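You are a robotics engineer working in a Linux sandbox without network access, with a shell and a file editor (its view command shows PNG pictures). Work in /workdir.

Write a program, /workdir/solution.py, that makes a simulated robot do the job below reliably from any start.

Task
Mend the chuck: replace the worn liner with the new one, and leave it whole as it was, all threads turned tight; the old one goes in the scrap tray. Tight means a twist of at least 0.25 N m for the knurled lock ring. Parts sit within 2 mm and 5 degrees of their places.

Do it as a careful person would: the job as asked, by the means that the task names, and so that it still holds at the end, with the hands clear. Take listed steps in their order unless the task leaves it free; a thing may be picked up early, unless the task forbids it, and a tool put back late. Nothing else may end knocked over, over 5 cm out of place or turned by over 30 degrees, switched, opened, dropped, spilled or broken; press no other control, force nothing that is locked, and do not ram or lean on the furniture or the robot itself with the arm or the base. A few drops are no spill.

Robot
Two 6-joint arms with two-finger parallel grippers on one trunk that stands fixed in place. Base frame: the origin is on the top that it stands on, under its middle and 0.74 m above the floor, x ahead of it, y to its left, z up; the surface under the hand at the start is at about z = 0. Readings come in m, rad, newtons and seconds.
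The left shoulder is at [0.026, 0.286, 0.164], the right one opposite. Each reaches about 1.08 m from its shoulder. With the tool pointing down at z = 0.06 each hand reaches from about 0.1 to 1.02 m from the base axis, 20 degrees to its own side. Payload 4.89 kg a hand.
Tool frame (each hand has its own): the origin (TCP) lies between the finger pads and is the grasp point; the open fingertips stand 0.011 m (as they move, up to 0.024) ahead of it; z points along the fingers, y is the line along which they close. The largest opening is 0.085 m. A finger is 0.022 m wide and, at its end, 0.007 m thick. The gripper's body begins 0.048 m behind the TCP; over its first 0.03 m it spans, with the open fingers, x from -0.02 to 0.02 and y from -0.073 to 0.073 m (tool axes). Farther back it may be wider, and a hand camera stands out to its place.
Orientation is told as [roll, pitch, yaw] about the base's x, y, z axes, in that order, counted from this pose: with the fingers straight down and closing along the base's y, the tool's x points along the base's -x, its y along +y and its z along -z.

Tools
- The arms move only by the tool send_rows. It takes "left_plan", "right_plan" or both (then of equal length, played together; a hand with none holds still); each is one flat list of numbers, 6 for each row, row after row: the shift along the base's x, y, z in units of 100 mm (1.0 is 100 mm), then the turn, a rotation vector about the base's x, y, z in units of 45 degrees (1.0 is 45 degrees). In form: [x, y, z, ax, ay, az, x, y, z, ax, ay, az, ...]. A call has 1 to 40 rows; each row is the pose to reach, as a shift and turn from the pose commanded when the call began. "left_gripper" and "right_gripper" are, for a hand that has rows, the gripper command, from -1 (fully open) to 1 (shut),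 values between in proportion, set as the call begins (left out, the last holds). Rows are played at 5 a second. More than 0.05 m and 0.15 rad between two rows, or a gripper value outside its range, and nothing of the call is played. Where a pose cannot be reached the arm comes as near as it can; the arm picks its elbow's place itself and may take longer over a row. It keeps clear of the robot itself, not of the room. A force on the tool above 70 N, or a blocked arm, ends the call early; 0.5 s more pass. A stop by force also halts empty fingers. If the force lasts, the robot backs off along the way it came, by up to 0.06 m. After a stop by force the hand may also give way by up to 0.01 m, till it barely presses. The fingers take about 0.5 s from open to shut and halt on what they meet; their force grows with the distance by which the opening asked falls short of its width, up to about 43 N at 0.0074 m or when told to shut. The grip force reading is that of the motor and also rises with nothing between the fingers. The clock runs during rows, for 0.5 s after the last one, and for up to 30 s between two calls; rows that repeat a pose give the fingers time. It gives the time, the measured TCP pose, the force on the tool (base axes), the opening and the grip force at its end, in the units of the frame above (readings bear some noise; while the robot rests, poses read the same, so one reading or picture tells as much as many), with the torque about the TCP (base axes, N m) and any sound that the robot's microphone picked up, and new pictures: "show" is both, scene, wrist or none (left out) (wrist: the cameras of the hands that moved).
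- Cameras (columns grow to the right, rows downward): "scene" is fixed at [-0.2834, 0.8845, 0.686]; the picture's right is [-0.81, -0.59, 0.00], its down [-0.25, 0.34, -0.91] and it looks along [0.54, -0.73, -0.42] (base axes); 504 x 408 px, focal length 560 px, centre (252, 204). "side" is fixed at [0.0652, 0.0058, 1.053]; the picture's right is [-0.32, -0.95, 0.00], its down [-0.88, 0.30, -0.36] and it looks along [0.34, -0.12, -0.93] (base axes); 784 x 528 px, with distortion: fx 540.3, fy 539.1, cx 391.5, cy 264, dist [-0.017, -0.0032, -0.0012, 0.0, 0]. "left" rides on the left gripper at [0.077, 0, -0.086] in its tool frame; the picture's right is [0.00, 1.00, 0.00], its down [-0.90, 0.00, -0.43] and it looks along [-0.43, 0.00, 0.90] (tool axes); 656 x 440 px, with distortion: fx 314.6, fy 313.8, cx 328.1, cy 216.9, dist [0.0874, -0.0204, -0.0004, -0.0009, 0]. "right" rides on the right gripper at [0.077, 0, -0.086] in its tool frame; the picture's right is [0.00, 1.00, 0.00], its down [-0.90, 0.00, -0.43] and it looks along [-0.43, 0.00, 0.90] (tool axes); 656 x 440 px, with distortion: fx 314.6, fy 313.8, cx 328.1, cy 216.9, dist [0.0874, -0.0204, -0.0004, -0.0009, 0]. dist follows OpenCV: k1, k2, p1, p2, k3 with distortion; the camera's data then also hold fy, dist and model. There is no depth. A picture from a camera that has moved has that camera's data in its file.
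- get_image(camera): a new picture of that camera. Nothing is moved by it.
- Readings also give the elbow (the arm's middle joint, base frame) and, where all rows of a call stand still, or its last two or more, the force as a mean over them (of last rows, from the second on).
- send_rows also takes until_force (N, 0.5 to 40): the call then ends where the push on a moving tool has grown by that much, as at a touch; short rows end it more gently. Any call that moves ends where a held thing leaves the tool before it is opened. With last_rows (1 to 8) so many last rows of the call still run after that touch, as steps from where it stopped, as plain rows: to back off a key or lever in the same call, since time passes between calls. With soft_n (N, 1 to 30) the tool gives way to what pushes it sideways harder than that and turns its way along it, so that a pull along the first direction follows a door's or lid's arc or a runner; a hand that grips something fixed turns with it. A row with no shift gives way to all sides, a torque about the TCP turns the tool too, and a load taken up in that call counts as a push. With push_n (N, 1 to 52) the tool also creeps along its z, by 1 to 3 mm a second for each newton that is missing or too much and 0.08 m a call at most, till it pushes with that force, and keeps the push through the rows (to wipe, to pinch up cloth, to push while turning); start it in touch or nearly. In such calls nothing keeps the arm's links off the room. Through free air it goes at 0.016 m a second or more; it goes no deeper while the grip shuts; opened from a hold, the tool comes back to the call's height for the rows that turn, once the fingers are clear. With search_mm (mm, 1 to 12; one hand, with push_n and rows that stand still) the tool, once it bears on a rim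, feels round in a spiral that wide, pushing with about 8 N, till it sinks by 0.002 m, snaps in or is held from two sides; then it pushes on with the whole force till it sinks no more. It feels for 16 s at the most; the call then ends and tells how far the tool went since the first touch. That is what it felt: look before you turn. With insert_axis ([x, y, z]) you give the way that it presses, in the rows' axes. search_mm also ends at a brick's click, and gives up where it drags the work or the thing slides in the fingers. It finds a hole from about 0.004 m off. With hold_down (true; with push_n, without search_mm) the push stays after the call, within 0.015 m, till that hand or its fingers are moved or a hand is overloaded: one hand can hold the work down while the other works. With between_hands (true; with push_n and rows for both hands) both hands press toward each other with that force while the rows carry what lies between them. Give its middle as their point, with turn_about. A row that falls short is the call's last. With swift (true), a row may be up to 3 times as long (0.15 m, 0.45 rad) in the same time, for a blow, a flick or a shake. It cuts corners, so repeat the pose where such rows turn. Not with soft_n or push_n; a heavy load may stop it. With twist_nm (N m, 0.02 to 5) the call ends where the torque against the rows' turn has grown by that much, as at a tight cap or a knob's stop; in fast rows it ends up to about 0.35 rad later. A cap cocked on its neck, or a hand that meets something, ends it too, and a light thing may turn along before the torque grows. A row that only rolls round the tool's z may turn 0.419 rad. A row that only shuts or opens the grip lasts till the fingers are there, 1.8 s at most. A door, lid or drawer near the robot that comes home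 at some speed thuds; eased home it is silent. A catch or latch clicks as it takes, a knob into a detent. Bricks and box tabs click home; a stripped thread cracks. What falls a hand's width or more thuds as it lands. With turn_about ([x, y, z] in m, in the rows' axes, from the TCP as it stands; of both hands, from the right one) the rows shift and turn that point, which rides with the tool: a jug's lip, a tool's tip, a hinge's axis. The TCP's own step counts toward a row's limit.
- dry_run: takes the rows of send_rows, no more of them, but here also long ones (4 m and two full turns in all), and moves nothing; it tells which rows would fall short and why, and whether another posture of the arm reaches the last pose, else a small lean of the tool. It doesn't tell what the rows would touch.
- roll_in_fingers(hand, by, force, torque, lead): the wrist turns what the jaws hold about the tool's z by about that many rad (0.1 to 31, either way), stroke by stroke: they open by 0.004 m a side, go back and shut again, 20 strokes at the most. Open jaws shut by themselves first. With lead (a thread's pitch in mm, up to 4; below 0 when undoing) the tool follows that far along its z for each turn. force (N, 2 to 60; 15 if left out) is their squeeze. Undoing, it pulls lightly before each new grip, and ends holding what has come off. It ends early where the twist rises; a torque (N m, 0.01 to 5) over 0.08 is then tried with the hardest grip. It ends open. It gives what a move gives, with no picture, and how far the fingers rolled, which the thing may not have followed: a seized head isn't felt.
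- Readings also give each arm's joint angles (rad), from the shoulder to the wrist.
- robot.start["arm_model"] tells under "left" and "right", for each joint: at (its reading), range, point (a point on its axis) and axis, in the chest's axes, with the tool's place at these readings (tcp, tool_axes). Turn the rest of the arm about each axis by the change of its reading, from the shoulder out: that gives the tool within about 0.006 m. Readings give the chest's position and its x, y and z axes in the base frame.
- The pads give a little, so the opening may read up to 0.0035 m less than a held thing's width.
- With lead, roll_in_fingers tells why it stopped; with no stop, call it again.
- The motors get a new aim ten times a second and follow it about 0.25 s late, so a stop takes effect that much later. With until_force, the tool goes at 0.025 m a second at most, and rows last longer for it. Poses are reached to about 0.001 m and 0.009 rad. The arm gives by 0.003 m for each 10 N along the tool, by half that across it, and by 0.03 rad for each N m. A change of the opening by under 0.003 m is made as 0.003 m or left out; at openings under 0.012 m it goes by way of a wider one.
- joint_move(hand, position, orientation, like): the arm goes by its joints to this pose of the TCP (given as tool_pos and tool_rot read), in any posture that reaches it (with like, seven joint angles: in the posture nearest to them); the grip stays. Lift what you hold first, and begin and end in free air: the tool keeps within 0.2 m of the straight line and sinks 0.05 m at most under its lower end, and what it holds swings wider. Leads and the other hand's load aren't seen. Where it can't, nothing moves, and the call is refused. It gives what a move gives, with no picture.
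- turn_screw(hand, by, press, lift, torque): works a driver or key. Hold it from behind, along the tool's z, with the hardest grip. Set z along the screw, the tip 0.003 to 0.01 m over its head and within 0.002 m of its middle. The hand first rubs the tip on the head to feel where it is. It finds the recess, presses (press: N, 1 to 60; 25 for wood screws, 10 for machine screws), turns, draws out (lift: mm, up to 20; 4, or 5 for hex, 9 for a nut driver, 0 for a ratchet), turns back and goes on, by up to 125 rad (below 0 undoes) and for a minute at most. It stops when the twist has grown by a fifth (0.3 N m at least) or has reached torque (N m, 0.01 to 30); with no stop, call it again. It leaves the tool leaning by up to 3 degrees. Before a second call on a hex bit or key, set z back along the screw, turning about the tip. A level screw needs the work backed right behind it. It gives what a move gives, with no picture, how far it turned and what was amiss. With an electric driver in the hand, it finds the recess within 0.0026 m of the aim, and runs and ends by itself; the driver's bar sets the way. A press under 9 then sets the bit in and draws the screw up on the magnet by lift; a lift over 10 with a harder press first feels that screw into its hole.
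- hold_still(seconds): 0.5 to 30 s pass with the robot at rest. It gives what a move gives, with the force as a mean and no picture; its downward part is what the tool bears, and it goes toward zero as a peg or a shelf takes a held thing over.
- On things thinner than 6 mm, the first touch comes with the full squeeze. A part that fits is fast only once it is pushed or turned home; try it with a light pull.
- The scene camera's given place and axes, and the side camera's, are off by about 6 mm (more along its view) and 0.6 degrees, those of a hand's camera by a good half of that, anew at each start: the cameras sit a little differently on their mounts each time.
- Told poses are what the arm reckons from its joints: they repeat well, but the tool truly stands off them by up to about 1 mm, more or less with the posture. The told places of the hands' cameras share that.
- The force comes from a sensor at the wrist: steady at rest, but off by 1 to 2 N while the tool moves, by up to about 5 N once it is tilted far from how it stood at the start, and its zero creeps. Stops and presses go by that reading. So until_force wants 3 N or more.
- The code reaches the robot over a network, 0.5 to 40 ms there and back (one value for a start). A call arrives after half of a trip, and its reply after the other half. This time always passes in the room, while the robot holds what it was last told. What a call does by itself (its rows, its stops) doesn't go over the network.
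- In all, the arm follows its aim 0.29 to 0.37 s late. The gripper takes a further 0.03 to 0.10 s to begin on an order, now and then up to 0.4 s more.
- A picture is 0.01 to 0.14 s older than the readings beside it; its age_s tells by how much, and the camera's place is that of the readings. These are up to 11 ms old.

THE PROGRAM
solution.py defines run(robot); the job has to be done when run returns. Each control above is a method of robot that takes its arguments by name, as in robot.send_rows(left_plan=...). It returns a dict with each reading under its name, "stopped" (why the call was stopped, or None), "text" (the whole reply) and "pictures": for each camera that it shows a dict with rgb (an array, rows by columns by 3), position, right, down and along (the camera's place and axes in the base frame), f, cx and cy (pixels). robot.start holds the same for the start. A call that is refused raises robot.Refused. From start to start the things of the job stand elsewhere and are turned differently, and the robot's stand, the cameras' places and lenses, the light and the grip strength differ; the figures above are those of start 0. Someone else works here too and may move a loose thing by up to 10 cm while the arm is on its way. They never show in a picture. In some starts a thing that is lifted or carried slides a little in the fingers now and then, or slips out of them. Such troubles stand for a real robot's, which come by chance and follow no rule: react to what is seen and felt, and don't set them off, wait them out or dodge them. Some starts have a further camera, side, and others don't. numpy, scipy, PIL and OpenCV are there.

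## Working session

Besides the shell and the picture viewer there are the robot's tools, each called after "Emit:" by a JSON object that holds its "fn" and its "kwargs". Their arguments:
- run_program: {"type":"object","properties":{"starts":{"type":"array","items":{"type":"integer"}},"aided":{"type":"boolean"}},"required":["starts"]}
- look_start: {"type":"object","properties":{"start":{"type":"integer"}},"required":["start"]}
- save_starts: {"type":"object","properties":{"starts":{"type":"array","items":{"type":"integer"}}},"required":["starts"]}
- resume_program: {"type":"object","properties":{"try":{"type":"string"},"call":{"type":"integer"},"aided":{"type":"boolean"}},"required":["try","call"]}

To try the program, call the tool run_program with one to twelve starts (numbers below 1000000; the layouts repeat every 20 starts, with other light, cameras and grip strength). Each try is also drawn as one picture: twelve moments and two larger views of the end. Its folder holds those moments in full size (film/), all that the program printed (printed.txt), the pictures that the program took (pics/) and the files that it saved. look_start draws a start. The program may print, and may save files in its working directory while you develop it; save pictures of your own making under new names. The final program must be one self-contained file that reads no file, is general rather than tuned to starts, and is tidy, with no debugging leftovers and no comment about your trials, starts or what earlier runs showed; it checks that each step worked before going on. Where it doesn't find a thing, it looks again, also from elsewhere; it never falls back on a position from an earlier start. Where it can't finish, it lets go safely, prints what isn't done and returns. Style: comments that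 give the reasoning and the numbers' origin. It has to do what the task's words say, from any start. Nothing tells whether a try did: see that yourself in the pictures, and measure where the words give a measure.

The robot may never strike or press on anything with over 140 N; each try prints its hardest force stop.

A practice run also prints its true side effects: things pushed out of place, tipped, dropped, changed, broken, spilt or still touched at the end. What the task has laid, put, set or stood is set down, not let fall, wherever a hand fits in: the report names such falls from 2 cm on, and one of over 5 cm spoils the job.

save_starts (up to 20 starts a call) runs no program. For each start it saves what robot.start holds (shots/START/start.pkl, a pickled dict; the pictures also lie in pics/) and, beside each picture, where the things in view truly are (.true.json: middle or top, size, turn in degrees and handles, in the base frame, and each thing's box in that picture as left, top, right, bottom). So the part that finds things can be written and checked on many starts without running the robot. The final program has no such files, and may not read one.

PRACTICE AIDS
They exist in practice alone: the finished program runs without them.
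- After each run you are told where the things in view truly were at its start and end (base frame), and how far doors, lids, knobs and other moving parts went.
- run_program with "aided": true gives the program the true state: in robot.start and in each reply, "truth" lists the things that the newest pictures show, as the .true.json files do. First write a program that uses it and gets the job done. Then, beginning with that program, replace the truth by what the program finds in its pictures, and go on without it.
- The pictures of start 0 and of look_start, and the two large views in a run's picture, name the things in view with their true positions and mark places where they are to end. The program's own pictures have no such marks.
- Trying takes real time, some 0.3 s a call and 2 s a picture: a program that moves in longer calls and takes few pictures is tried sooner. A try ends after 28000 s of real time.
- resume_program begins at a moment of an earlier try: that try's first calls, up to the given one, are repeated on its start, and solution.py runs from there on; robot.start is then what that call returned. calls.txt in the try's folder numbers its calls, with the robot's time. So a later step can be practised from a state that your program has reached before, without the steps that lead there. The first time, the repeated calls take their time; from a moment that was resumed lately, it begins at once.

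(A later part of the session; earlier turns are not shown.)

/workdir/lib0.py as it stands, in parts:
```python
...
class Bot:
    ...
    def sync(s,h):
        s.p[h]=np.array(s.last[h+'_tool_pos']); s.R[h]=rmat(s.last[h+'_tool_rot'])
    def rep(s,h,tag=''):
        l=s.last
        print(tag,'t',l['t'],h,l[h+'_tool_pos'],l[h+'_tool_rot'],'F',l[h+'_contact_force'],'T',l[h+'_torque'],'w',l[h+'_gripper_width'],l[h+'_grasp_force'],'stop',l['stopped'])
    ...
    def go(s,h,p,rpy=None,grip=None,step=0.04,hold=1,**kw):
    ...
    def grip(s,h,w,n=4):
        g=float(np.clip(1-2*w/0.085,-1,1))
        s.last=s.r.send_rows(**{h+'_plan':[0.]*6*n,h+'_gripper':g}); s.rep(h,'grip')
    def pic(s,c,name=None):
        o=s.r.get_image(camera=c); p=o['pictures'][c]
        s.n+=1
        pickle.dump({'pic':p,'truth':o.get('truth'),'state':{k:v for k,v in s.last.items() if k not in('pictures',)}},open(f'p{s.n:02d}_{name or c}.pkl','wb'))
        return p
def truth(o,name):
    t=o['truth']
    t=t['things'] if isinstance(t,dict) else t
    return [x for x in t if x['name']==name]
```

```bash
cd /workdir; grep -E "^t:|left_tool|left_gr|left_torque|left_contact|rolled|strokes|stopped|knurled|^go|^grip" runs/003_start0/printed.txt | cut -c1-200; cat runs/003_start0/calls.txt
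```

```text
go t 1.5 left [0.5851, 0.1476, 0.3506] [0.0, 0.0, 0.0] F [0.1, 0.2, -0.1] T [-0.02, 0.04, -0.01] w 0.0852 0.1 stop None
go t 3.8 left [0.3599, 0.0502, 0.3299] [0.0, 0.0, 0.0] F [0.5, 0.1, 0.3] T [-0.03, 0.07, 0.0] w 0.0852 0.1 stop None
go t 5.9 left [0.3596, -0.0495, 0.1301] [0.0, 0.0, 0.0] F [0.3, -0.3, 0.5] T [0.05, 0.04, 0.0] w 0.0852 0.1 stop None
go t 7.2 left [0.3602, -0.0503, 0.0807] [0.0, 0.0, 0.0] F [0.3, -0.1, 1.1] T [0.02, 0.03, 0.01] w 0.0852 0.0 stop None
grip t 8.9 left [0.3602, -0.0503, 0.0807] [0.0, 0.0, 0.0] F [0.2, -0.2, 0.9] T [0.02, 0.04, 0.01] w 0.0664 0.2 stop None
t: 31.5
left_tool_pos: [0.3594, -0.0502, 0.0819]
left_tool_rot: [0.0, -0.002, -0.002]
left_contact_force: [0.4, 0.1, 0.1]
left_torque: [-0.01, 0.05, -0.02]
left_gripper_width: 0.072
left_grasp_force: 0.2
fingers rolled: -3.142
strokes: 3
[{'name': 'knurled lock ring', 'centre': [0.36, -0.05, 0.076], 'size': [0.058, 0.058, 0.03], 'yaw': 90.0, 'tilt': 0, 'foot_top_z': [0.061, 0.091]}]
t: 55.0
left_tool_pos: [0.3601, -0.0502, 0.083]
left_tool_rot: [0.0, -0.005, 0.0]
left_contact_force: [0.4, -0.4, 0.6]
left_torque: [0.05, 0.08, -0.01]
left_gripper_width: 0.072
left_grasp_force: 0.1
fingers rolled: -3.142
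strokes: 3
[{'name': 'knurled lock ring', 'centre': [0.36, -0.05, 0.077], 'size': [0.058, 0.058, 0.03], 'yaw': -91.0, 'tilt': 0, 'foot_top_z': [0.062, 0.092]}]
t: 79.4
left_tool_pos: [0.3602, -0.0501, 0.0845]
left_tool_rot: [0.005, -0.006, -0.007]
left_contact_force: [0.0, -0.1, 0.0]
left_torque: [0.01, 0.01, -0.02]
left_gripper_width: 0.072
left_grasp_force: 0.1
fingers rolled: -3.142
strokes: 3
[{'name': 'knurled lock ring', 'centre': [0.36, -0.05, 0.078], 'size': [0.058, 0.058, 0.03], 'yaw': 89.0, 'tilt': 0, 'foot_top_z': [0.063, 0.093]}]
t: 102.7
left_tool_pos: [0.3599, -0.0502, 0.086]
left_tool_rot: [0.009, -0.001, -0.01]
left_contact_force: [0.0, -0.1, 0.0]
left_torque: [0.03, 0.01, -0.01]
left_gripper_width: 0.072
left_grasp_force: 0.1
fingers rolled: -3.142
strokes: 3
[{'name': 'knurled lock ring', 'centre': [0.36, -0.05, 0.079], 'size': [0.058, 0.058, 0.03], 'yaw': -91.0, 'tilt': 0, 'foot_top_z': [0.064, 0.094]}]
t: 126.2
left_tool_pos: [0.3601, -0.0502, 0.0876]
left_tool_rot: [0.011, 0.003, -0.014]
left_contact_force: [-0.4, -0.3, -0.3]
left_torque: [0.06, -0.05, -0.03]
left_gripper_width: 0.072
left_grasp_force: 0.1
fingers rolled: -3.142
strokes: 3
[{'name': 'knurled lock ring', 'centre': [0.36, -0.05, 0.08], 'size': [0.058, 0.058, 0.03], 'yaw': 88.0, 'tilt': 0, 'foot_top_z': [0.065, 0.095]}]
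t: 150.0
left_tool_pos: [0.3602, -0.05, 0.0891]
left_tool_rot: [0.005, 0.016, -0.019]
left_contact_force: [-0.2, -0.3, 0.3]
left_torque: [0.06, -0.04, -0.05]
left_gripper_width: 0.072
left_grasp_force: 0.0
fingers rolled: -3.142
strokes: 3
[{'name': 'knurled lock ring', 'centre': [0.36, -0.05, 0.081], 'size': [0.058, 0.058, 0.03], 'yaw': -93.0, 'tilt': 0, 'foot_top_z': [0.066, 0.096]}]
t: 158.6
left_tool_pos: [0.3602, -0.0499, 0.0949]
left_tool_rot: [0.012, -0.005, 1.897]
left_contact_force: [0.1, -0.3, -0.3]
left_torque: [0.03, 0.02, -0.01]
left_gripper_width: 0.058
left_grasp_force: 42.6
fingers rolled: -1.92
strokes: 2
stopped: it has come off its thread and is still held
[{'name': 'knurled lock ring', 'centre': [0.36, -0.05, 0.087], 'size': [0.058, 0.058, 0.03], 'yaw': 17.0, 'tilt': 1, 'foot_top_z': [0.071, 0.103]}]
1 1.5 s send_rows
2 3.8 s send_rows
3 5.9 s send_rows
4 7.2 s send_rows
5 8.9 s send_rows
6 31.5 s roll_in_fingers
7 31.5 s get_image
8 55.0 s roll_in_fingers
9 55.0 s get_image
10 79.4 s roll_in_fingers
11 79.4 s get_image
12 102.7 s roll_in_fingers
13 102.7 s get_image
14 126.2 s roll_in_fingers
15 126.2 s get_image
16 150.0 s roll_in_fingers
17 150.0 s get_image
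18 158.6 s roll_in_fingers
19 158.6 s get_image
```

```bash
cd /workdir; cat > e3.py <<'E'
def show(b,*names):
    o=b.r.get_image(camera='scene')
    for n in names: print('   ',truth(o,n))
def run(robot):
    b=Bot(robot)
    h='left'
    if 'left_tool_pos' not in robot.start: print(robot.start.keys())
    c=np.array([0.36,-0.05,0])
    b.go(h,b.p[h]+[0,0,0.05],step=0.01)
    b.pic(h,'ringheld')
    b.go(h,[0.26,0.06,0.145],[0,0,0])
    b.pic(h,'ringheld2')
    b.go(h,[0.26,0.06,0.04],[0,0,0])
    b.go(h,[0.26,0.06,0.01],[0,0,0],until_force=4)
    show(b,'knurled lock ring')
    b.grip(h,0.085)
    show(b,'knurled lock ring')
    b.pic(h,'ringdown')
    b.go(h,[0.26,0.06,0.14],[0,0,0])
    b.go(h,[0.36,-0.05,0.13],[0,0,0]); b.pic(h,'collar')
    b.go(h,[c[0]-0.06,c[1],0.085],[0,-0.9,0]); b.pic(h,'collar_side')
    b.go(h,[0.36,-0.05,0.13],[0,0,0])
    b.go(h,[0.36,-0.05,0.093],[0,0,0]);b.pic(h,'collar')
    b.grip(h,0.047); b.pic(h,'collar_grip')
    b.go(h,[0.36,-0.05,0.10],[0,0,0],step=0.002)
    show(b,'brass collar','worn liner')
    b.go(h,[0.36,-0.05,0.14],[0,0,0],step=0.01); b.pic(h,'collar_up')
    show(b,'brass collar','worn liner')
    b.go(h,[0.24,-0.06,0.14],[0,0,0])
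    b.go(h,[0.24,-0.06,0.04],[0,0,0])
    b.go(h,[0.24,-0.06,0.01],[0,0,0],until_force=4)
    show(b,'brass collar','worn liner')
    b.grip(h,0.085);  b.pic(h,'collar_down')
    show(b,'brass collar','worn liner')
    b.go(h,[0.24,-0.06,0.14],[0,0,0])
    b.go(h,[0.36,-0.05,0.13],[0,0,0]); b.pic(h,'worn')
    b.go(h,[c[0]-0.06,c[1],0.085],[0,-0.9,0]); b.pic(h,'worn_side')
    b.go(h,[0.36,-0.05,0.13],[0,0,0])
    b.go(h,[0.36,-0.05,0.094],[0,0,0]);b.pic(h,'worn')
    b.grip(h,0.038); b.pic(h,'worn_grip')
    for z in (0.096,0.098,0.1,0.104,0.11):
        b.go(h,[0.36,-0.05,z],[0,0,0],step=0.002)
    show(b,'worn liner')
    b.go(h,[0.36,-0.05,0.14],[0,0,0],step=0.01); b.pic(h,'worn_up')
    show(b,'worn liner')
    b.go(h,[0.263,-0.264,0.14],[0,0,0])
    b.go(h,[0.263,-0.264,0.06],[0,0,0])
    b.go(h,[0.263,-0.264,0.02],[0,0,0],until_force=4)
    b.grip(h,0.055);  b.pic(h,'worn_down')
    b.go(h,[0.263,-0.264,0.14],[0,0,0]);b.pic(h,'tray')
    b.grip(h,0.085)
    b.go(h,[0.36,-0.05,0.13],[0,0,0]); b.pic(h,'body')
    b.go(h,[0.40,-0.05,0.11],[0,0,0]); b.pic(h,'body')
    b.go(h,[c[0]-0.06,c[1],0.085],[0,-0.9,0]); b.pic(h,'body_side')
    b.go(h,[0.36,-0.05,0.13],[0,0,0])
E
cat lib0.py e3.py > solution.py
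```

```text
(no output)
```

Emit:
{"fn": "resume_program", "kwargs": {"try": "003_start0", "call": 18, "aided": true}}

```text
start 0: the program ran to its end; ended at 226 s after 66 calls; force stops 0; side effects: none; picture: runs/004_start0/film.png
truly, at the start (base frame, m): new liner middle [0.352, 0.097, 0.012], turned -57.0 degrees; brass collar middle [0.36, -0.05, 0.079], turned -90.0 degrees; knurled lock ring middle [0.36, -0.05, 0.075], turned -90.0 degrees; worn liner middle [0.36, -0.05, 0.07], turned -90.0 degrees; scrap tray top [0.263, -0.264, 0.004], turned -73.0 degrees; leaflet middle [0.586, 0.064, 0.133], turned -90.0 degrees; lotion bottle middle [0.67, -0.52, 0.072], turned -110.0 degrees; lotion bottle middle [0.71, -0.595, 0.072], turned -96.0 degrees; lotion bottle middle [0.64, -0.65, 0.072], turned -82.0 degrees
truly, at the end (base frame, m): new liner middle [0.352, 0.097, 0.012], turned -57.0 degrees; brass collar middle [0.24, -0.06, 0.008], turned -90.0 degrees; knurled lock ring middle [0.26, 0.061, 0.015], turned -91.0 degrees; worn liner middle [0.266, -0.259, 0.016], turned -84.0 degrees; scrap tray top [0.263, -0.264, 0.004], turned -73.0 degrees; leaflet middle [0.586, 0.064, 0.133], turned -90.0 degrees; scrap tray middle [0.263, -0.264, 0.018], turned -73.0 degrees; lotion bottle middle [0.67, -0.52, 0.072], turned -110.0 degrees; lotion bottle middle [0.71, -0.595, 0.072], turned -96.0 degrees; lotion bottle middle [0.64, -0.65, 0.072], turned -82.0 degrees
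2, 0.0, 0.0] w 0.0852 0.0 stop None
grip t 201.2 left [0.36, -0.0499, 0.0947] [0.001, 0.005, -0.005] F [-0.2, 0.1, 1.8] T [0.05, -0.01, 0.0] w 0.0384 1.9 stop None
go t 202.6 left [0.3599, -0.0499, 0.0961] [0.0, 0.005, -0.005] F [0.0, 0.1, 0.3] T [0.01, -0.01, -0.02] w 0.0384 1.5 stop None
go t 203.8 left [0.3599, -0.0499, 0.0982] [0.0, 0.005, -0.005] F [-0.5, 0.0, -0.3] T [0.0, -0.08, -0.01] w 0.0384 2.1 stop None
go t 205.1 left [0.3605, -0.0507, 0.1] [0.0, 0.005, -0.005] F [-0.8, -0.4, -0.7] T [0.05, -0.12, -0.02] w 0.0384 2.1 stop None
go t 206.4 left [0.3599, -0.0501, 0.1041] [0.0, 0.005, -0.005] F [-0.8, -0.7, -0.2] T [0.08, -0.13, -0.03] w 0.0384 1.1 stop None
go t 208.1 left [0.3601, -0.05, 0.1103] [0.0, 0.005, -0.005] F [0.0, -0.5, -0.4] T [0.05, 0.0, -0.02] w 0.0384 1.4 stop None
    [{'name': 'worn liner', 'centre': [0.36, -0.05, 0.085], 'size': [0.04, 0.04, 0.024], 'yaw': -90.0, 'tilt': 0, 'foot_top_z': [0.073, 0.097]}]
go t 209.8 left [0.3597, -0.05, 0.1404] [0.0, 0.005, -0.005] F [-0.4, -0.2, -0.7] T [0.04, -0.06, -0.01] w 0.0384 1.0 stop None
    [{'name': 'worn liner', 'centre': [0.36, -0.05, 0.116], 'size': [0.04, 0.04, 0.024], 'yaw': -90.0, 'tilt': 0, 'foot_top_z': [0.104, 0.128]}]
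go t 211.8 left [0.2651, -0.2583, 0.1399] [0.003, 0.005, -0.003] F [0.0, -0.1, -0.6] T [0.03, 0.02, -0.02] w 0.0384 1.8 stop None
go t 212.6 left [0.2652, -0.258, 0.14] [0.0, 0.005, -0.005] F [0.3, -0.2, -0.7] T [0.04, 0.03, -0.02] w 0.0384 1.9 stop None
go t 213.5 left [0.2652, -0.258, 0.14] [0.0, 0.005, -0.005] F [0.3, -0.3, -0.5] T [0.05, 0.05, -0.02] w 0.0384 1.2 stop None
grip t 215.2 left [0.2656, -0.2587, 0.14] [0.0, 0.005, -0.005] F [0.0, 0.1, -0.1] T [0.0, -0.01, -0.02] w 0.0553 0.1 stop None
go t 216.1 left [0.2656, -0.2587, 0.14] [0.0, 0.005, -0.005] F [0.0, -0.1, -0.2] T [0.02, -0.01, -0.02] w 0.0553 0.1 stop None
grip t 217.8 left [0.2656, -0.2587, 0.14] [0.0, 0.005, -0.005] F [0.3, -0.1, -0.1] T [0.03, 0.02, -0.02] w 0.0852 0.1 stop None
go t 219.9 left [0.363, -0.0447, 0.1304] [-0.002, 0.005, -0.005] F [-0.5, -0.9, -0.2] T [0.09, -0.06, -0.02] w 0.0852 0.0 stop None
go t 221.2 left [0.4025, -0.0445, 0.1101] [0.0, 0.005, -0.005] F [-0.7, -0.1, 0.4] T [0.01, -0.09, 0.0] w 0.0852 0.1 stop None
go t 223.5 left [0.3027, -0.0451, 0.0856] [0.005, -0.894, -0.009] F [0.1, -0.8, -0.4] T [0.06, -0.01, 0.12] w 0.0852 0.0 stop None
go t 225.8 left [0.3634, -0.0447, 0.1299] [0.0, 0.003, -0.007] F [-0.7, -0.5, 0.0] T [0.07, -0.11, -0.03] w 0.0852 0.1 stop None
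```

```bash
cd /workdir; cut -c1-190 runs/004_start0/printed.txt | head -45; cat > pgrid.py <<'E'
import sys,cv2,numpy as np,pickle,os
out=sys.argv[1]; cols=int(sys.argv[2]); ims=[]
for f in sys.argv[3:]:
    im=pickle.load(open(f,'rb'))['pic']['rgb'][:,:,::-1].copy(); cv2.putText(im,os.path.basename(f),(5,20),0,0.6,(0,0,255),2); ims.append(im)
H=max(i.shape[0] for i in ims);W=max(i.shape[1] for i in ims)
ims=[cv2.copyMakeBorder(i,0,H-i.shape[0],0,W-i.shape[1],0) for i in ims]
while len(ims)%cols: ims.append(ims[0]*0)
cv2.imwrite(out,np.vstack([np.hstack(ims[i:i+cols]) for i in range(0,len(ims),cols)]))
E
ls runs/004_start0/*.pkl; python3 pgrid.py g.png 3 $(ls runs/004_start0/*.pkl | head -9); python3 pgrid.py g2.png 3 $(ls runs/004_start0/*.pkl | tail -n +10)
```

```text
go t 160.5 left [0.3598, -0.05, 0.1448] [0.012, -0.005, 1.897] F [0.1, 0.0, -1.0] T [0.02, 0.01, -0.03] w 0.058 43.1 stop None
go t 164.4 left [0.2599, 0.0596, 0.1445] [-0.001, 0.002, 0.004] F [0.2, -0.1, -0.2] T [0.02, 0.03, 0.0] w 0.058 42.9 stop None
go t 165.9 left [0.26, 0.0604, 0.0398] [-0.001, 0.002, 0.004] F [-0.5, 0.2, 0.0] T [-0.03, -0.08, -0.03] w 0.058 42.7 stop None
go t 167.5 left [0.2599, 0.0605, 0.0229] [0.0, 0.002, 0.004] F [-0.1, -0.1, 1.6] T [0.03, -0.01, 0.0] w 0.058 42.3 stop stopped in row 1 (left hand): the force on the tool changed by as much
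    [{'name': 'knurled lock ring', 'centre': [0.26, 0.061, 0.015], 'size': [0.058, 0.058, 0.03], 'yaw': -91.0, 'tilt': 0, 'foot_top_z': [0.0, 0.03]}]
grip t 169.2 left [0.2603, 0.0597, 0.023] [0.0, 0.002, 0.004] F [-0.1, -0.1, 0.3] T [-0.01, -0.01, -0.01] w 0.0852 0.2 stop None
    [{'name': 'knurled lock ring', 'centre': [0.26, 0.061, 0.015], 'size': [0.058, 0.058, 0.03], 'yaw': -91.0, 'tilt': 0, 'foot_top_z': [0.0, 0.03]}]
go t 170.7 left [0.2597, 0.0594, 0.14] [0.0, 0.002, -0.007] F [-0.1, 0.1, -0.3] T [-0.01, -0.01, 0.0] w 0.0852 0.0 stop None
go t 172.4 left [0.3596, -0.0507, 0.1301] [0.0, -0.002, -0.005] F [-0.3, 0.0, 0.0] T [0.0, -0.06, -0.01] w 0.0852 0.1 stop None
go t 174.7 left [0.3, -0.0506, 0.085] [0.005, -0.903, -0.009] F [0.2, -0.6, -0.3] T [0.06, 0.02, 0.09] w 0.0852 0.1 stop None
go t 177.0 left [0.3601, -0.0505, 0.1301] [-0.002, -0.005, 0.0] F [-0.5, -0.7, -0.7] T [0.11, -0.06, 0.0] w 0.0852 0.1 stop None
go t 178.1 left [0.3599, -0.0506, 0.0932] [0.0, -0.005, 0.0] F [0.1, 0.0, 0.1] T [0.0, 0.01, -0.01] w 0.0852 0.0 stop None
grip t 180.0 left [0.3599, -0.0506, 0.093] [-0.002, -0.005, 0.0] F [0.2, 0.3, 0.2] T [0.02, 0.06, 0.0] w 0.0488 17.2 stop None
go t 181.7 left [0.3597, -0.0505, 0.1004] [-0.002, -0.005, 0.0] F [0.1, -0.2, -1.0] T [0.03, 0.01, -0.02] w 0.0488 16.6 stop None
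    [{'name': 'brass collar', 'centre': [0.36, -0.05, 0.086], 'size': [0.049, 0.049, 0.016], 'yaw': -90.0, 'tilt': 0, 'foot_top_z': [0.078, 0.094]}]
    [{'name': 'worn liner', 'centre': [0.36, -0.05, 0.07], 'size': [0.04, 0.04, 0.024], 'yaw': -90.0, 'tilt': 0, 'foot_top_z': [0.058, 0.082]}]
go t 183.6 left [0.3595, -0.0507, 0.1405] [-0.002, -0.005, 0.0] F [-0.4, -0.7, -1.3] T [0.08, -0.04, 0.0] w 0.0488 16.7 stop None
    [{'name': 'brass collar', 'centre': [0.36, -0.05, 0.126], 'size': [0.049, 0.049, 0.016], 'yaw': -90.0, 'tilt': 0, 'foot_top_z': [0.118, 0.134]}]
    [{'name': 'worn liner', 'centre': [0.36, -0.05, 0.07], 'size': [0.04, 0.04, 0.024], 'yaw': -90.0, 'tilt': 0, 'foot_top_z': [0.058, 0.082]}]
go t 185.3 left [0.2399, -0.0605, 0.1401] [-0.002, -0.005, 0.0] F [0.1, -0.3, -1.4] T [0.05, 0.01, 0.0] w 0.0488 17.1 stop None
go t 186.8 left [0.2399, -0.0606, 0.0403] [-0.002, -0.007, 0.0] F [0.1, -0.9, -0.2] T [0.15, 0.02, 0.0] w 0.0488 16.3 stop None
go t 188.5 left [0.2399, -0.0604, 0.0215] [0.0, -0.005, 0.0] F [-0.4, 0.4, -0.6] T [-0.06, -0.06, -0.01] w 0.0488 16.7 stop stopped in row 1 (left hand): the force on the tool changed by as 
    [{'name': 'brass collar', 'centre': [0.24, -0.06, 0.008], 'size': [0.049, 0.049, 0.016], 'yaw': -90.0, 'tilt': 0, 'foot_top_z': [0.0, 0.016]}]
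    [{'name': 'worn liner', 'centre': [0.36, -0.05, 0.07], 'size': [0.04, 0.04, 0.024], 'yaw': -90.0, 'tilt': 0, 'foot_top_z': [0.058, 0.082]}]
grip t 190.2 left [0.2399, -0.0604, 0.0216] [-0.002, -0.005, 0.0] F [-0.4, 0.1, 0.2] T [-0.03, -0.06, -0.01] w 0.0852 0.2 stop None
    [{'name': 'brass collar', 'centre': [0.24, -0.06, 0.008], 'size': [0.049, 0.049, 0.016], 'yaw': -90.0, 'tilt': 0, 'foot_top_z': [0.0, 0.016]}]
    [{'name': 'worn liner', 'centre': [0.36, -0.05, 0.07], 'size': [0.04, 0.04, 0.024], 'yaw': -90.0, 'tilt': 0, 'foot_top_z': [0.058, 0.082]}]
go t 191.8 left [0.2395, -0.0599, 0.1407] [-0.004, 0.003, 0.0] F [-0.3, -0.1, -0.4] T [0.0, -0.06, -0.03] w 0.0852 0.0 stop None
go t 193.4 left [0.3602, -0.05, 0.1307] [-0.004, 0.003, 0.0] F [-0.7, -0.3, -0.2] T [0.05, -0.08, -0.01] w 0.0852 0.0 stop None
go t 195.8 left [0.3003, -0.0498, 0.0849] [-0.002, -0.897, 0.0] F [0.1, -1.1, 0.0] T [0.1, 0.04, 0.16] w 0.0852 0.1 stop None
go t 198.1 left [0.3604, -0.0506, 0.1301] [0.0, 0.005, -0.005] F [-0.4, -0.2, -0.3] T [0.02, -0.05, -0.02] w 0.0852 0.1 stop None
go t 199.1 left [0.36, -0.0499, 0.0944] [0.0, 0.005, -0.005] F [0.0, -0.1, 0.7] T [0.02, 0.0, 0.0] w 0.0852 0.0 stop None
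grip t 201.2 left [0.36, -0.0499, 0.0947] [0.001, 0.005, -0.005] F [-0.2, 0.1, 1.8] T [0.05, -0.01, 0.0] w 0.0384 1.9 stop None
go t 202.6 left [0.3599, -0.0499, 0.0961] [0.0, 0.005, -0.005] F [0.0, 0.1, 0.3] T [0.01, -0.01, -0.02] w 0.0384 1.5 stop None
go t 203.8 left [0.3599, -0.0499, 0.0982] [0.0, 0.005, -0.005] F [-0.5, 0.0, -0.3] T [0.0, -0.08, -0.01] w 0.0384 2.1 stop None
go t 205.1 left [0.3605, -0.0507, 0.1] [0.0, 0.005, -0.005] F [-0.8, -0.4, -0.7] T [0.05, -0.12, -0.02] w 0.0384 2.1 stop None
go t 206.4 left [0.3599, -0.0501, 0.1041] [0.0, 0.005, -0.005] F [-0.8, -0.7, -0.2] T [0.08, -0.13, -0.03] w 0.0384 1.1 stop None
go t 208.1 left [0.3601, -0.05, 0.1103] [0.0, 0.005, -0.005] F [0.0, -0.5, -0.4] T [0.05, 0.0, -0.02] w 0.0384 1.4 stop None
    [{'name': 'worn liner', 'centre': [0.36, -0.05, 0.085], 'size': [0.04, 0.04, 0.024], 'yaw': -90.0, 'tilt': 0, 'foot_top_z': [0.073, 0.097]}]
go t 209.8 left [0.3597, -0.05, 0.1404] [0.0, 0.005, -0.005] F [-0.4, -0.2, -0.7] T [0.04, -0.06, -0.01] w 0.0384 1.0 stop None
    [{'name': 'worn liner', 'centre': [0.36, -0.05, 0.116], 'size': [0.04, 0.04, 0.024], 'yaw': -90.0, 'tilt': 0, 'foot_top_z': [0.104, 0.128]}]
go t 211.8 left [0.2651, -0.2583, 0.1399] [0.003, 0.005, -0.003] F [0.0, -0.1, -0.6] T [0.03, 0.02, -0.02] w 0.0384 1.8 stop None
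go t 212.6 left [0.2652, -0.258, 0.14] [0.0, 0.005, -0.005] F [0.3, -0.2, -0.7] T [0.04, 0.03, -0.02] w 0.0384 1.9 stop None
go t 213.5 left [0.2652, -0.258, 0.14] [0.0, 0.005, -0.005] F [0.3, -0.3, -0.5] T [0.05, 0.05, -0.02] w 0.0384 1.2 stop None
grip t 215.2 left [0.2656, -0.2587, 0.14] [0.0, 0.005, -0.005] F [0.0, 0.1, -0.1] T [0.0, -0.01, -0.02] w 0.0553 0.1 stop None
runs/004_start0/p01_ringheld.pkl
runs/004_start0/p02_ringheld2.pkl
runs/004_start0/p03_ringdown.pkl
runs/004_start0/p04_collar.pkl
runs/004_start0/p05_collar_side.pkl
runs/004_start0/p06_collar.pkl
runs/004_start0/p07_collar_grip.pkl
runs/004_start0/p08_collar_up.pkl
runs/004_start0/p09_collar_down.pkl
runs/004_start0/p10_worn.pkl
runs/004_start0/p11_worn_side.pkl
runs/004_start0/p12_worn.pkl
runs/004_start0/p13_worn_grip.pkl
runs/004_start0/p14_worn_up.pkl
runs/004_start0/p15_worn_down.pkl
runs/004_start0/p16_tray.pkl
runs/004_start0/p17_body.pkl
runs/004_start0/p18_body.pkl
runs/004_start0/p19_body_side.pkl
```

View /workdir/g.png

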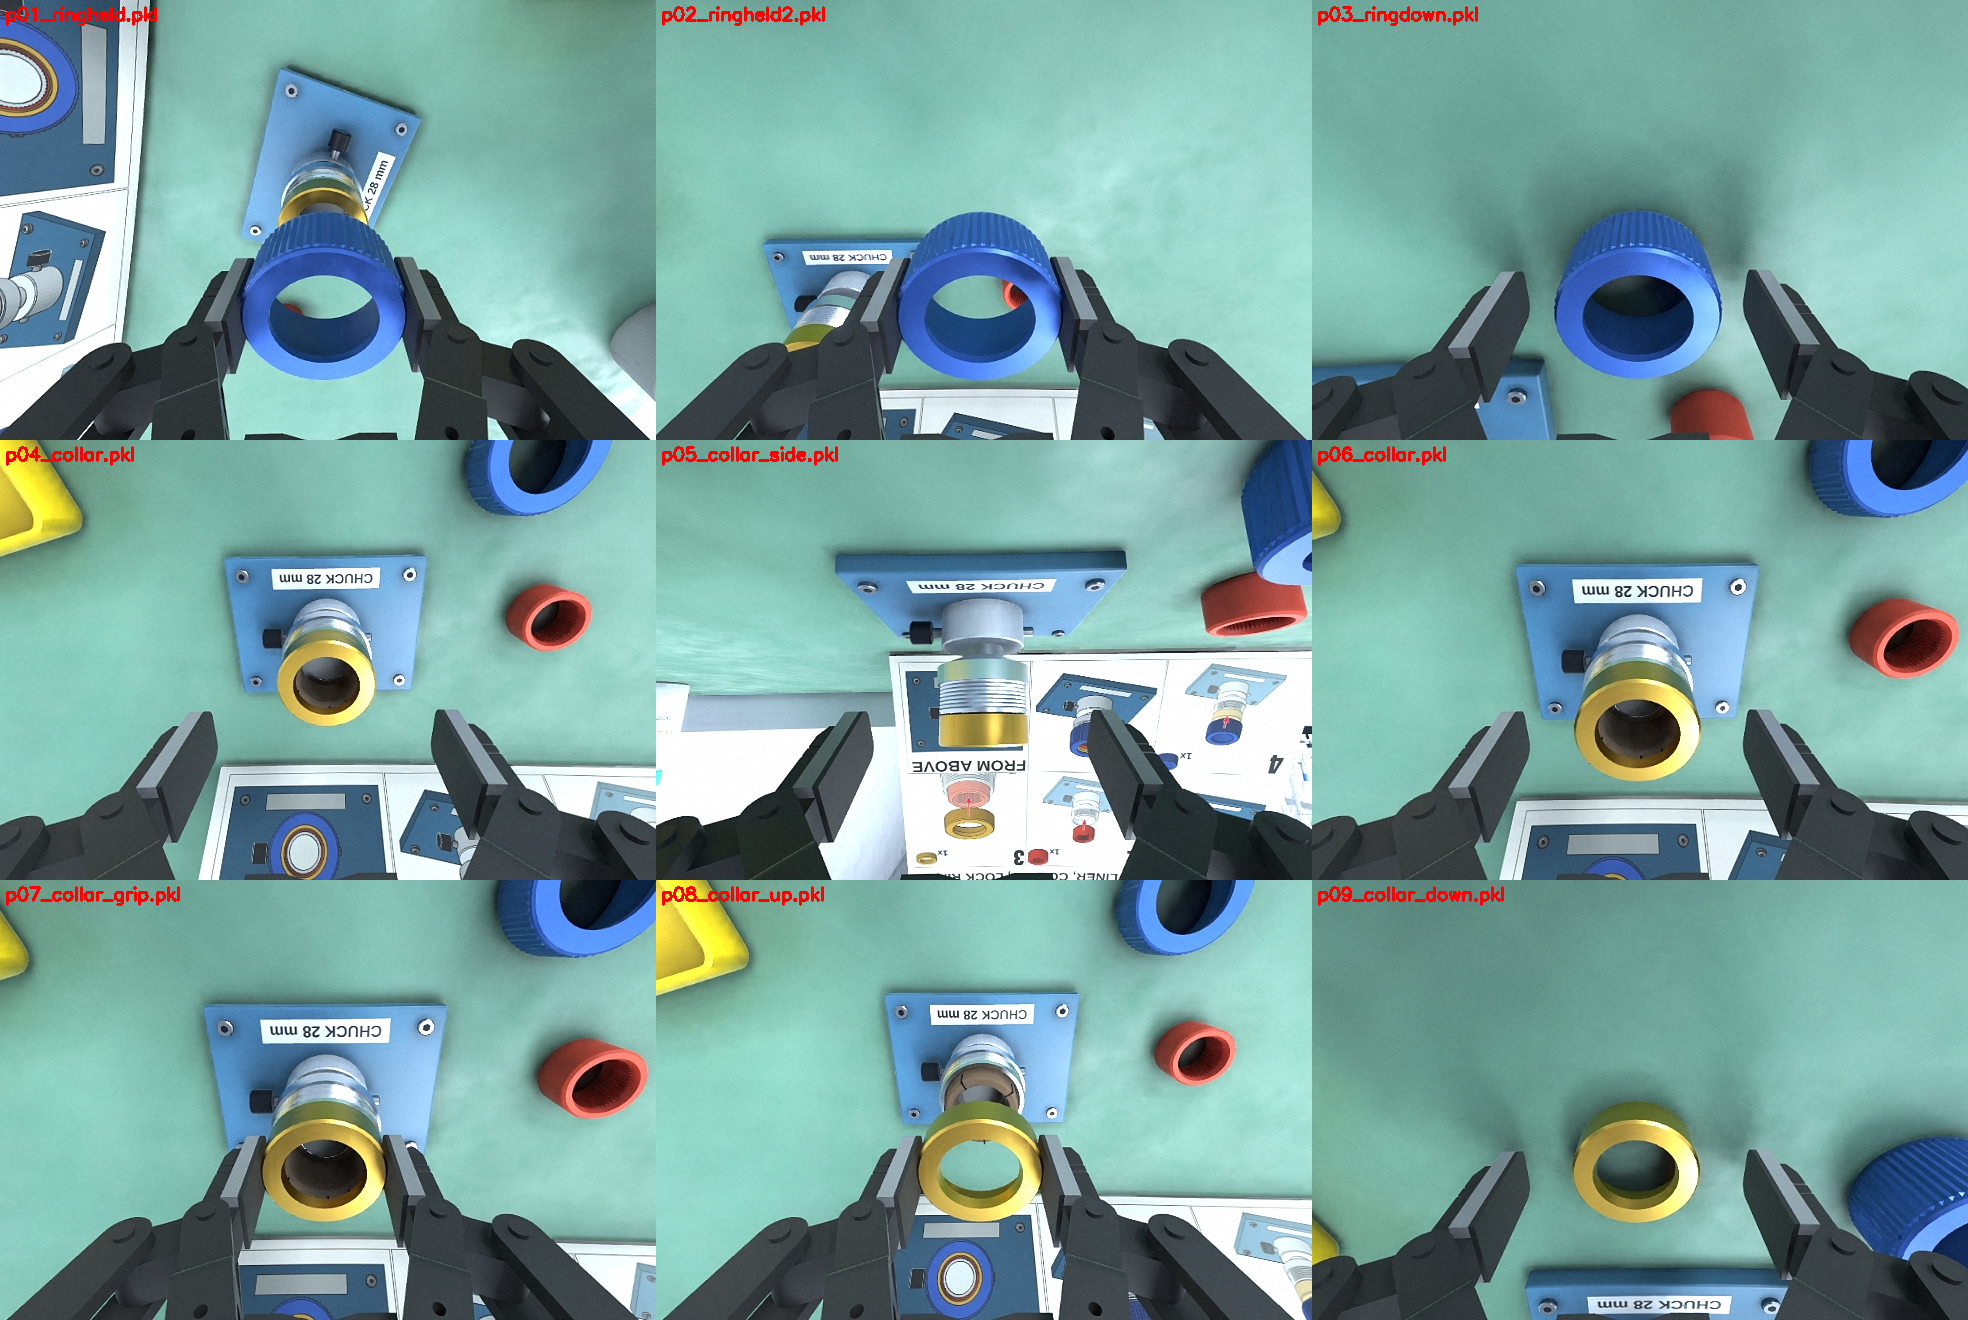

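View /workdir/g2.png

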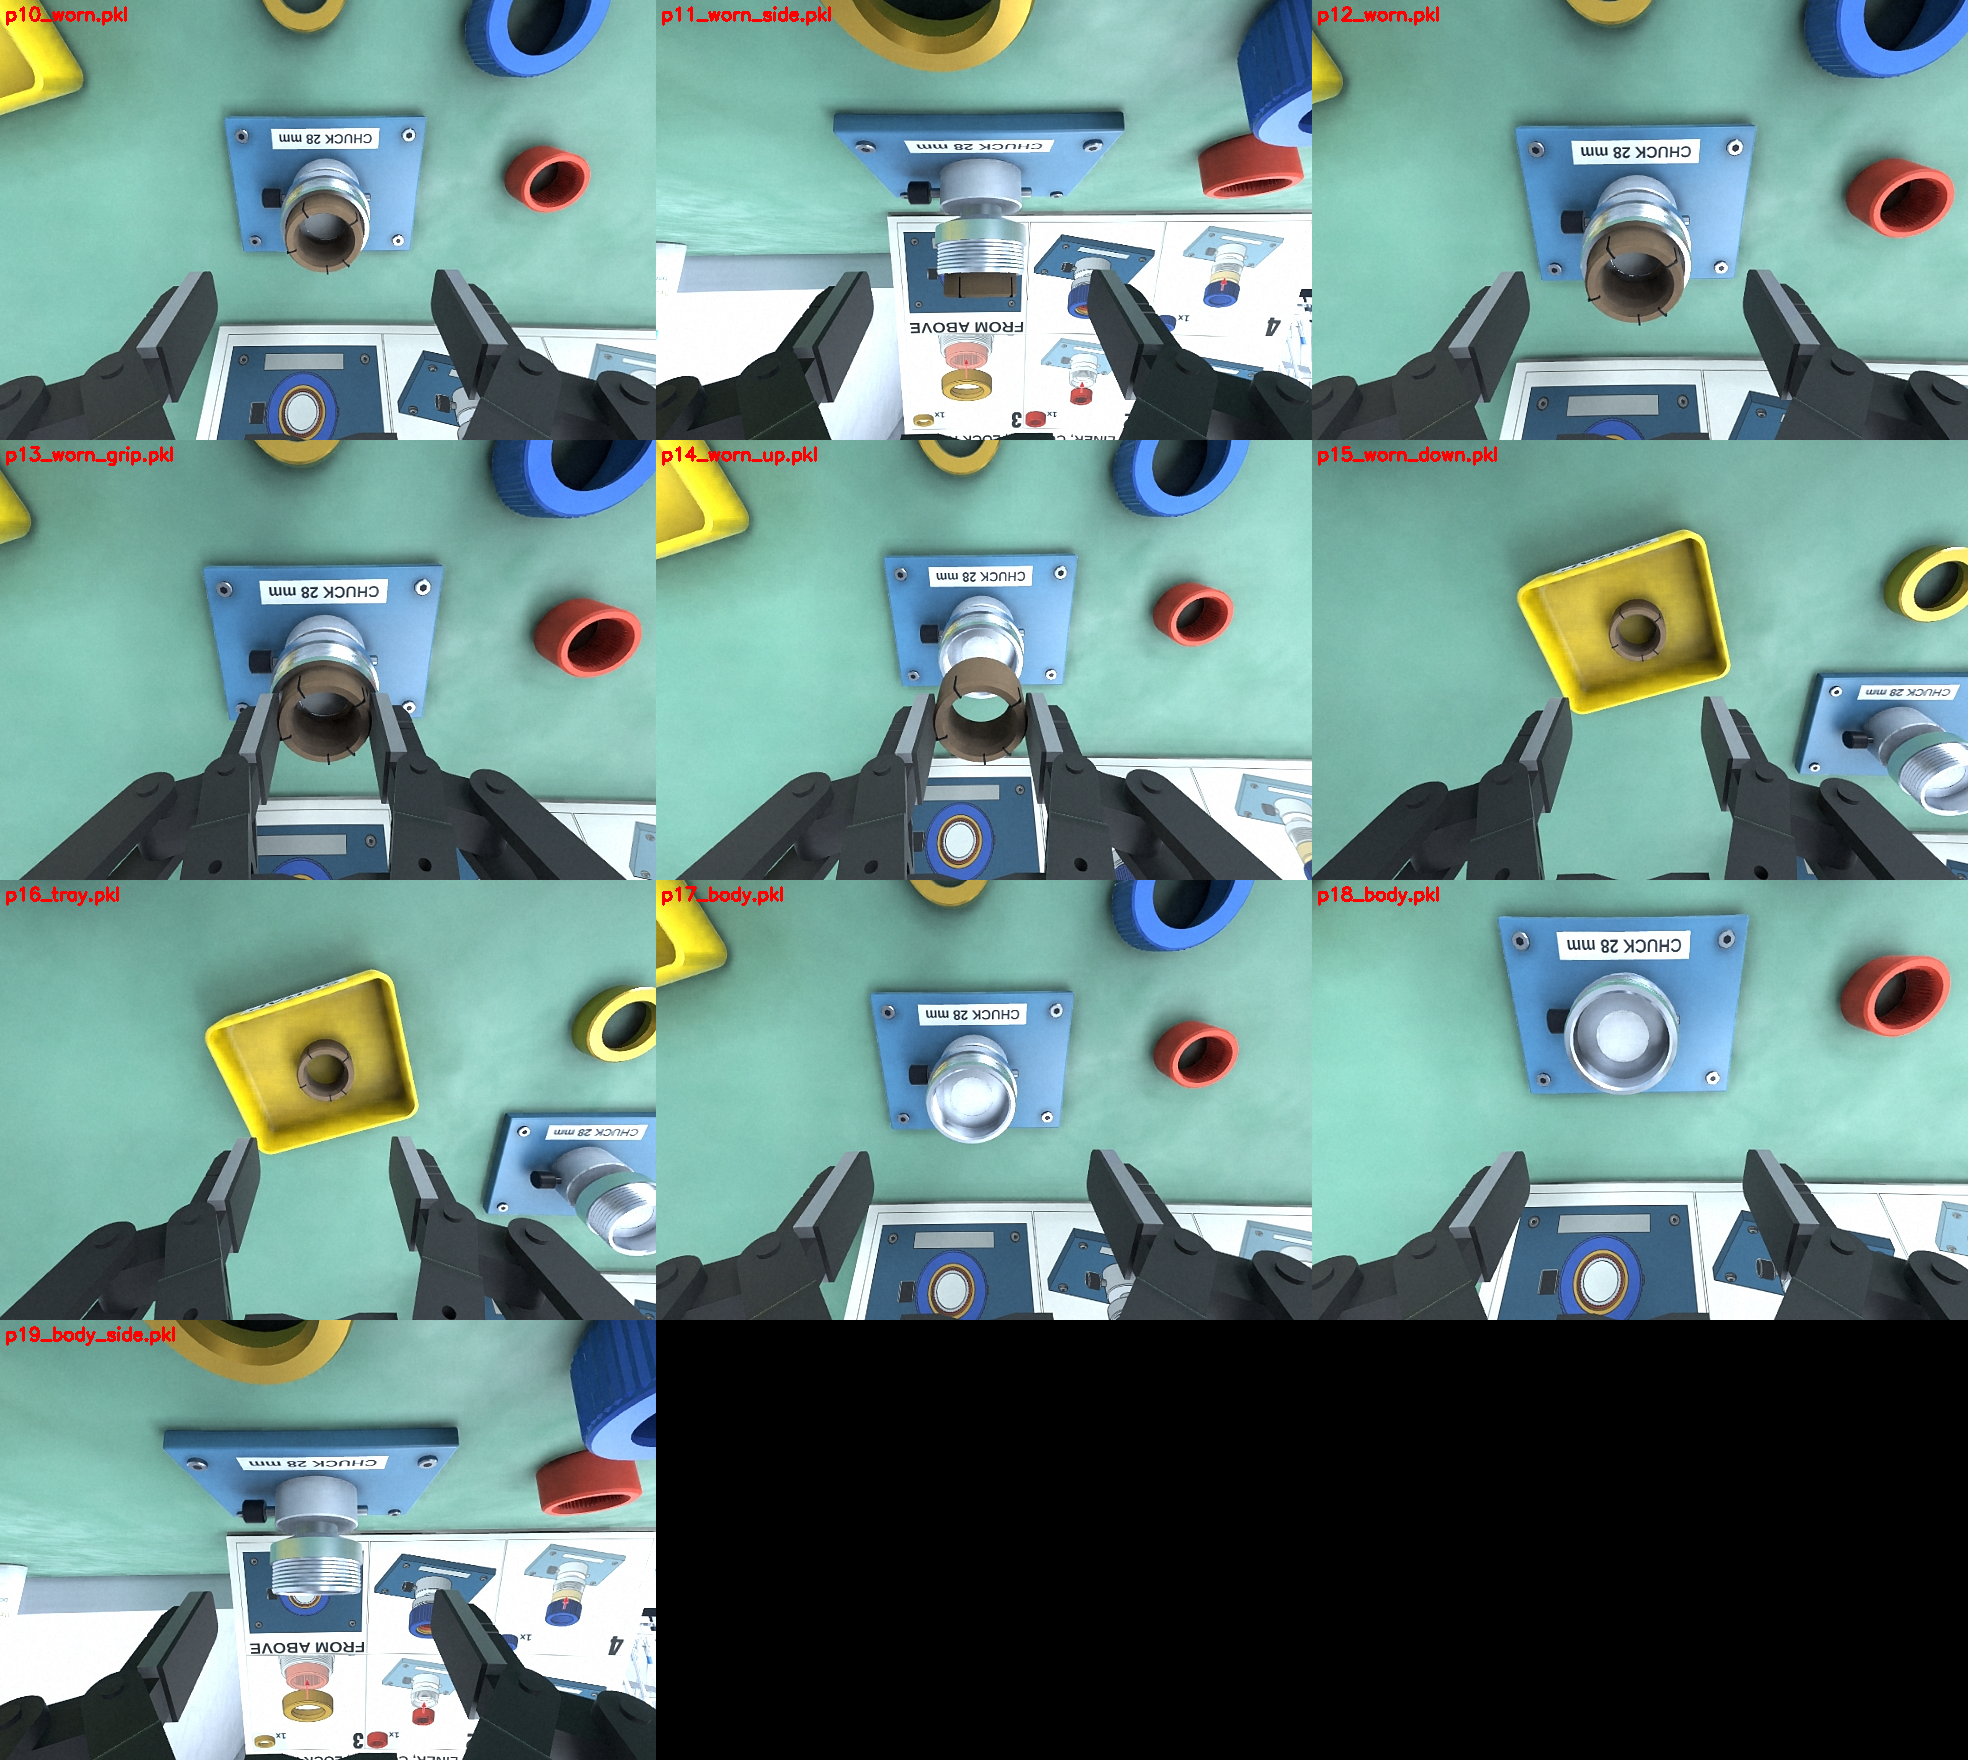

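```bash
cd /workdir; cat > e4.py <<'E'
def show(b,*names):
    o=b.r.get_image(camera='scene')
    for n in names: print('   ',truth(o,n))
def run(robot):
    b=Bot(robot)
    h='left'
    Z=[0,0,0]
    b.go(h,[0.352,0.097,0.13],Z)
    b.sync(h)
    b.go(h,[0.352,0.097,0.034],Z); b.pic(h,'new')
    for w in (0.05,0.042,0.038,0.034): b.grip(h,w); 
    b.pic(h,'newgrip')
    b.go(h,[0.352,0.097,0.13],Z)
    b.go(h,[0.36,-0.05,0.115],Z); b.pic(h,'newover');show(b,'new liner')
    b.go(h,[0.36,-0.05,0.085],Z,until_force=5);show(b,'new liner')
    b.grip(h,0.06); show(b,'new liner'); b.pic(h,'newin')
    b.go(h,[0.36,-0.05,0.14],Z);b.pic(h,'newin')
    b.grip(h,0.07)
    b.go(h,[0.24,-0.06,0.14],Z)
    b.go(h,[0.24,-0.06,0.0235],Z)
    b.grip(h,0.044)
    b.go(h,[0.24,-0.06,0.14],Z)
    b.go(h,[0.36,-0.05,0.14],Z)
    b.go(h,[0.36,-0.05,0.112],Z);show(b,'brass collar')
    b.go(h,[0.36,-0.05,0.085],Z,until_force=5);show(b,'brass collar','new liner')
    b.grip(h,0.07); show(b,'brass collar'); b.pic(h,'collarin')
    b.go(h,[0.36,-0.05,0.14],Z)
    b.grip(h,0.08)
    b.go(h,[0.26,0.0605,0.14],Z)
    b.go(h,[0.26,0.0605,0.023],Z)
    b.grip(h,0.0)
    b.go(h,[0.26,0.0605,0.14],Z)
    b.go(h,[0.36,-0.05,0.14],Z)
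    b.go(h,[0.36,-0.05,0.115],Z);show(b,'knurled lock ring')
    b.go(h,[0.36,-0.05,0.08],Z,until_force=5);show(b,'knurled lock ring')
    for k in range(3):
        b.last=robot.roll_in_fingers(hand=h,by=9,force=40,torque=0.5,lead=2.0)
        print(b.last['text'].split('chest axes')[1]); b.sync(h); b.rep(h); print({k:v for k,v in b.last.items() if not k.startswith(('left','right','text','truth'))})
        show(b,'knurled lock ring')
E
cat lib0.py e4.py > solution.py
```

```text
(no output)
```

Emit:
{"fn": "resume_program", "kwargs": {"try": "004_start0", "call": 66, "aided": true}}

```text
start 0: the program ran to its end; ended at 352 s after 49 calls; force stops 0; side effects: ck worn was dropped, not set down; picture: runs/005_start0/film.png
truly, at the start (base frame, m): new liner middle [0.352, 0.097, 0.012], turned -57.0 degrees; brass collar middle [0.36, -0.05, 0.079], turned -90.0 degrees; knurled lock ring middle [0.36, -0.05, 0.075], turned -90.0 degrees; worn liner middle [0.36, -0.05, 0.07], turned -90.0 degrees; scrap tray top [0.263, -0.264, 0.004], turned -73.0 degrees; leaflet middle [0.586, 0.064, 0.133], turned -90.0 degrees; lotion bottle middle [0.67, -0.52, 0.072], turned -110.0 degrees; lotion bottle middle [0.71, -0.595, 0.072], turned -96.0 degrees; lotion bottle middle [0.64, -0.65, 0.072], turned -82.0 degrees
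truly, at the end (base frame, m): new liner middle [0.36, -0.05, 0.07], turned -57.0 degrees; brass collar middle [0.36, -0.05, 0.078], turned -91.0 degrees; knurled lock ring middle [0.36, -0.05, 0.075], turned -157.0 degrees; worn liner middle [0.467, -0.055, 0.012], turned -83.0 degrees; scrap tray top [0.263, -0.264, 0.004], turned -73.0 degrees; leaflet middle [0.586, 0.064, 0.133], turned -90.0 degrees; scrap tray middle [0.263, -0.264, 0.018], turned -73.0 degrees; lotion bottle middle [0.67, -0.52, 0.072], turned -110.0 degrees; lotion bottle middle [0.71, -0.595, 0.072], turned -96.0 degrees; lotion bottle middle [0.64, -0.65, 0.072], turned -82.0 degrees
.002, 0.007, -0.005] F [-0.7, -0.4, 0.1] T [0.07, -0.11, 0.01] w 0.058 43.0 stop None
    [{'name': 'knurled lock ring', 'centre': [0.36, -0.05, 0.092], 'size': [0.058, 0.058, 0.03], 'yaw': -92.0, 'tilt': 1, 'foot_top_z': [0.077, 0.108]}]
go t 253.3 left [0.3601, -0.05, 0.1051] [0.0, 0.007, -0.006] F [-0.3, -0.2, 1.5] T [0.13, -0.03, -0.01] w 0.058 43.3 stop stopped in row 1 (left hand): the force on the tool changed by as much as was asked; the commanded pose now lies on the row's line, as far along as the tool got
    [{'name': 'knurled lock ring', 'centre': [0.36, -0.05, 0.081], 'size': [0.058, 0.058, 0.03], 'yaw': -92.0, 'tilt': 0, 'foot_top_z': [0.066, 0.096]}]
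: [[1.0, 0.0, 0.0], [0.0, 1.0, 0.0], [0.0, 0.0, 1.0]]
fingers rolled: 9.006
strokes: 4
 t 285.2 left [0.3601, -0.0502, 0.1024] [0.0, 0.003, -2.717] F [-0.1, 0.0, 0.1] T [-0.01, -0.02, 0.0] w 0.072 0.0 stop None
{'stopped': None, 't': 285.2, 'chest position': [0.0, -0.0, 0.164], 'chest axes': [[1.0, 0.0, 0.0], [0.0, 1.0, 0.0], [0.0, 0.0, 1.0]], 'fingers rolled': 9.006, 'strokes': 4, 'pictures': {}}
    [{'name': 'knurled lock ring', 'centre': [0.36, -0.05, 0.079], 'size': [0.058, 0.058, 0.03], 'yaw': 112.0, 'tilt': 0, 'foot_top_z': [0.064, 0.094]}]
: [[1.0, 0.0, 0.0], [0.0, 1.0, 0.0], [0.0, 0.0, 1.0]]
fingers rolled: 9.006
strokes: 4
 t 326.8 left [0.3602, -0.0503, 0.0998] [-0.003, -0.002, -2.29] F [-0.5, -0.7, 0.0] T [0.1, -0.09, -0.01] w 0.072 0.0 stop None
{'stopped': None, 't': 326.8, 'chest position': [0.0, -0.0, 0.164], 'chest axes': [[1.0, 0.0, 0.0], [0.0, 1.0, 0.0], [0.0, 0.0, 1.0]], 'fingers rolled': 9.006, 'strokes': 4, 'pictures': {}}
    [{'name': 'knurled lock ring', 'centre': [0.36, -0.05, 0.076], 'size': [0.058, 0.058, 0.03], 'yaw': -44.0, 'tilt': 0, 'foot_top_z': [0.061, 0.091]}]
: [[1.0, 0.0, 0.0], [0.0, 1.0, 0.0], [0.0, 0.0, 1.0]]
fingers rolled: 1.833
strokes: 3
stopped: the twist at the wrist rose to the torque asked for
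 t 352.2 left [0.3606, -0.0502, 0.1001] [0.0, -0.002, -0.087] F [-0.7, -0.3, -0.3] T [0.04, -0.11, 0.01] w 0.072 0.0 stop the twist at the wrist rose to the torque asked for
{'stopped': 'the twist at the wrist rose to the torque asked for', 't': 352.2, 'chest position': [0.0, -0.0, 0.164], 'chest axes': [[1.0, 0.0, 0.0], [0.0, 1.0, 0.0], [0.0, 0.0, 1.0]], 'fingers rolled': 1.833, 'strokes': 3, 'pictures': {}}
    [{'name': 'knurled lock ring', 'centre': [0.36, -0.05, 0.075], 'size': [0.058, 0.058, 0.03], 'yaw': -157.0, 'tilt': 0, 'foot_top_z': [0.06, 0.09]}]
```

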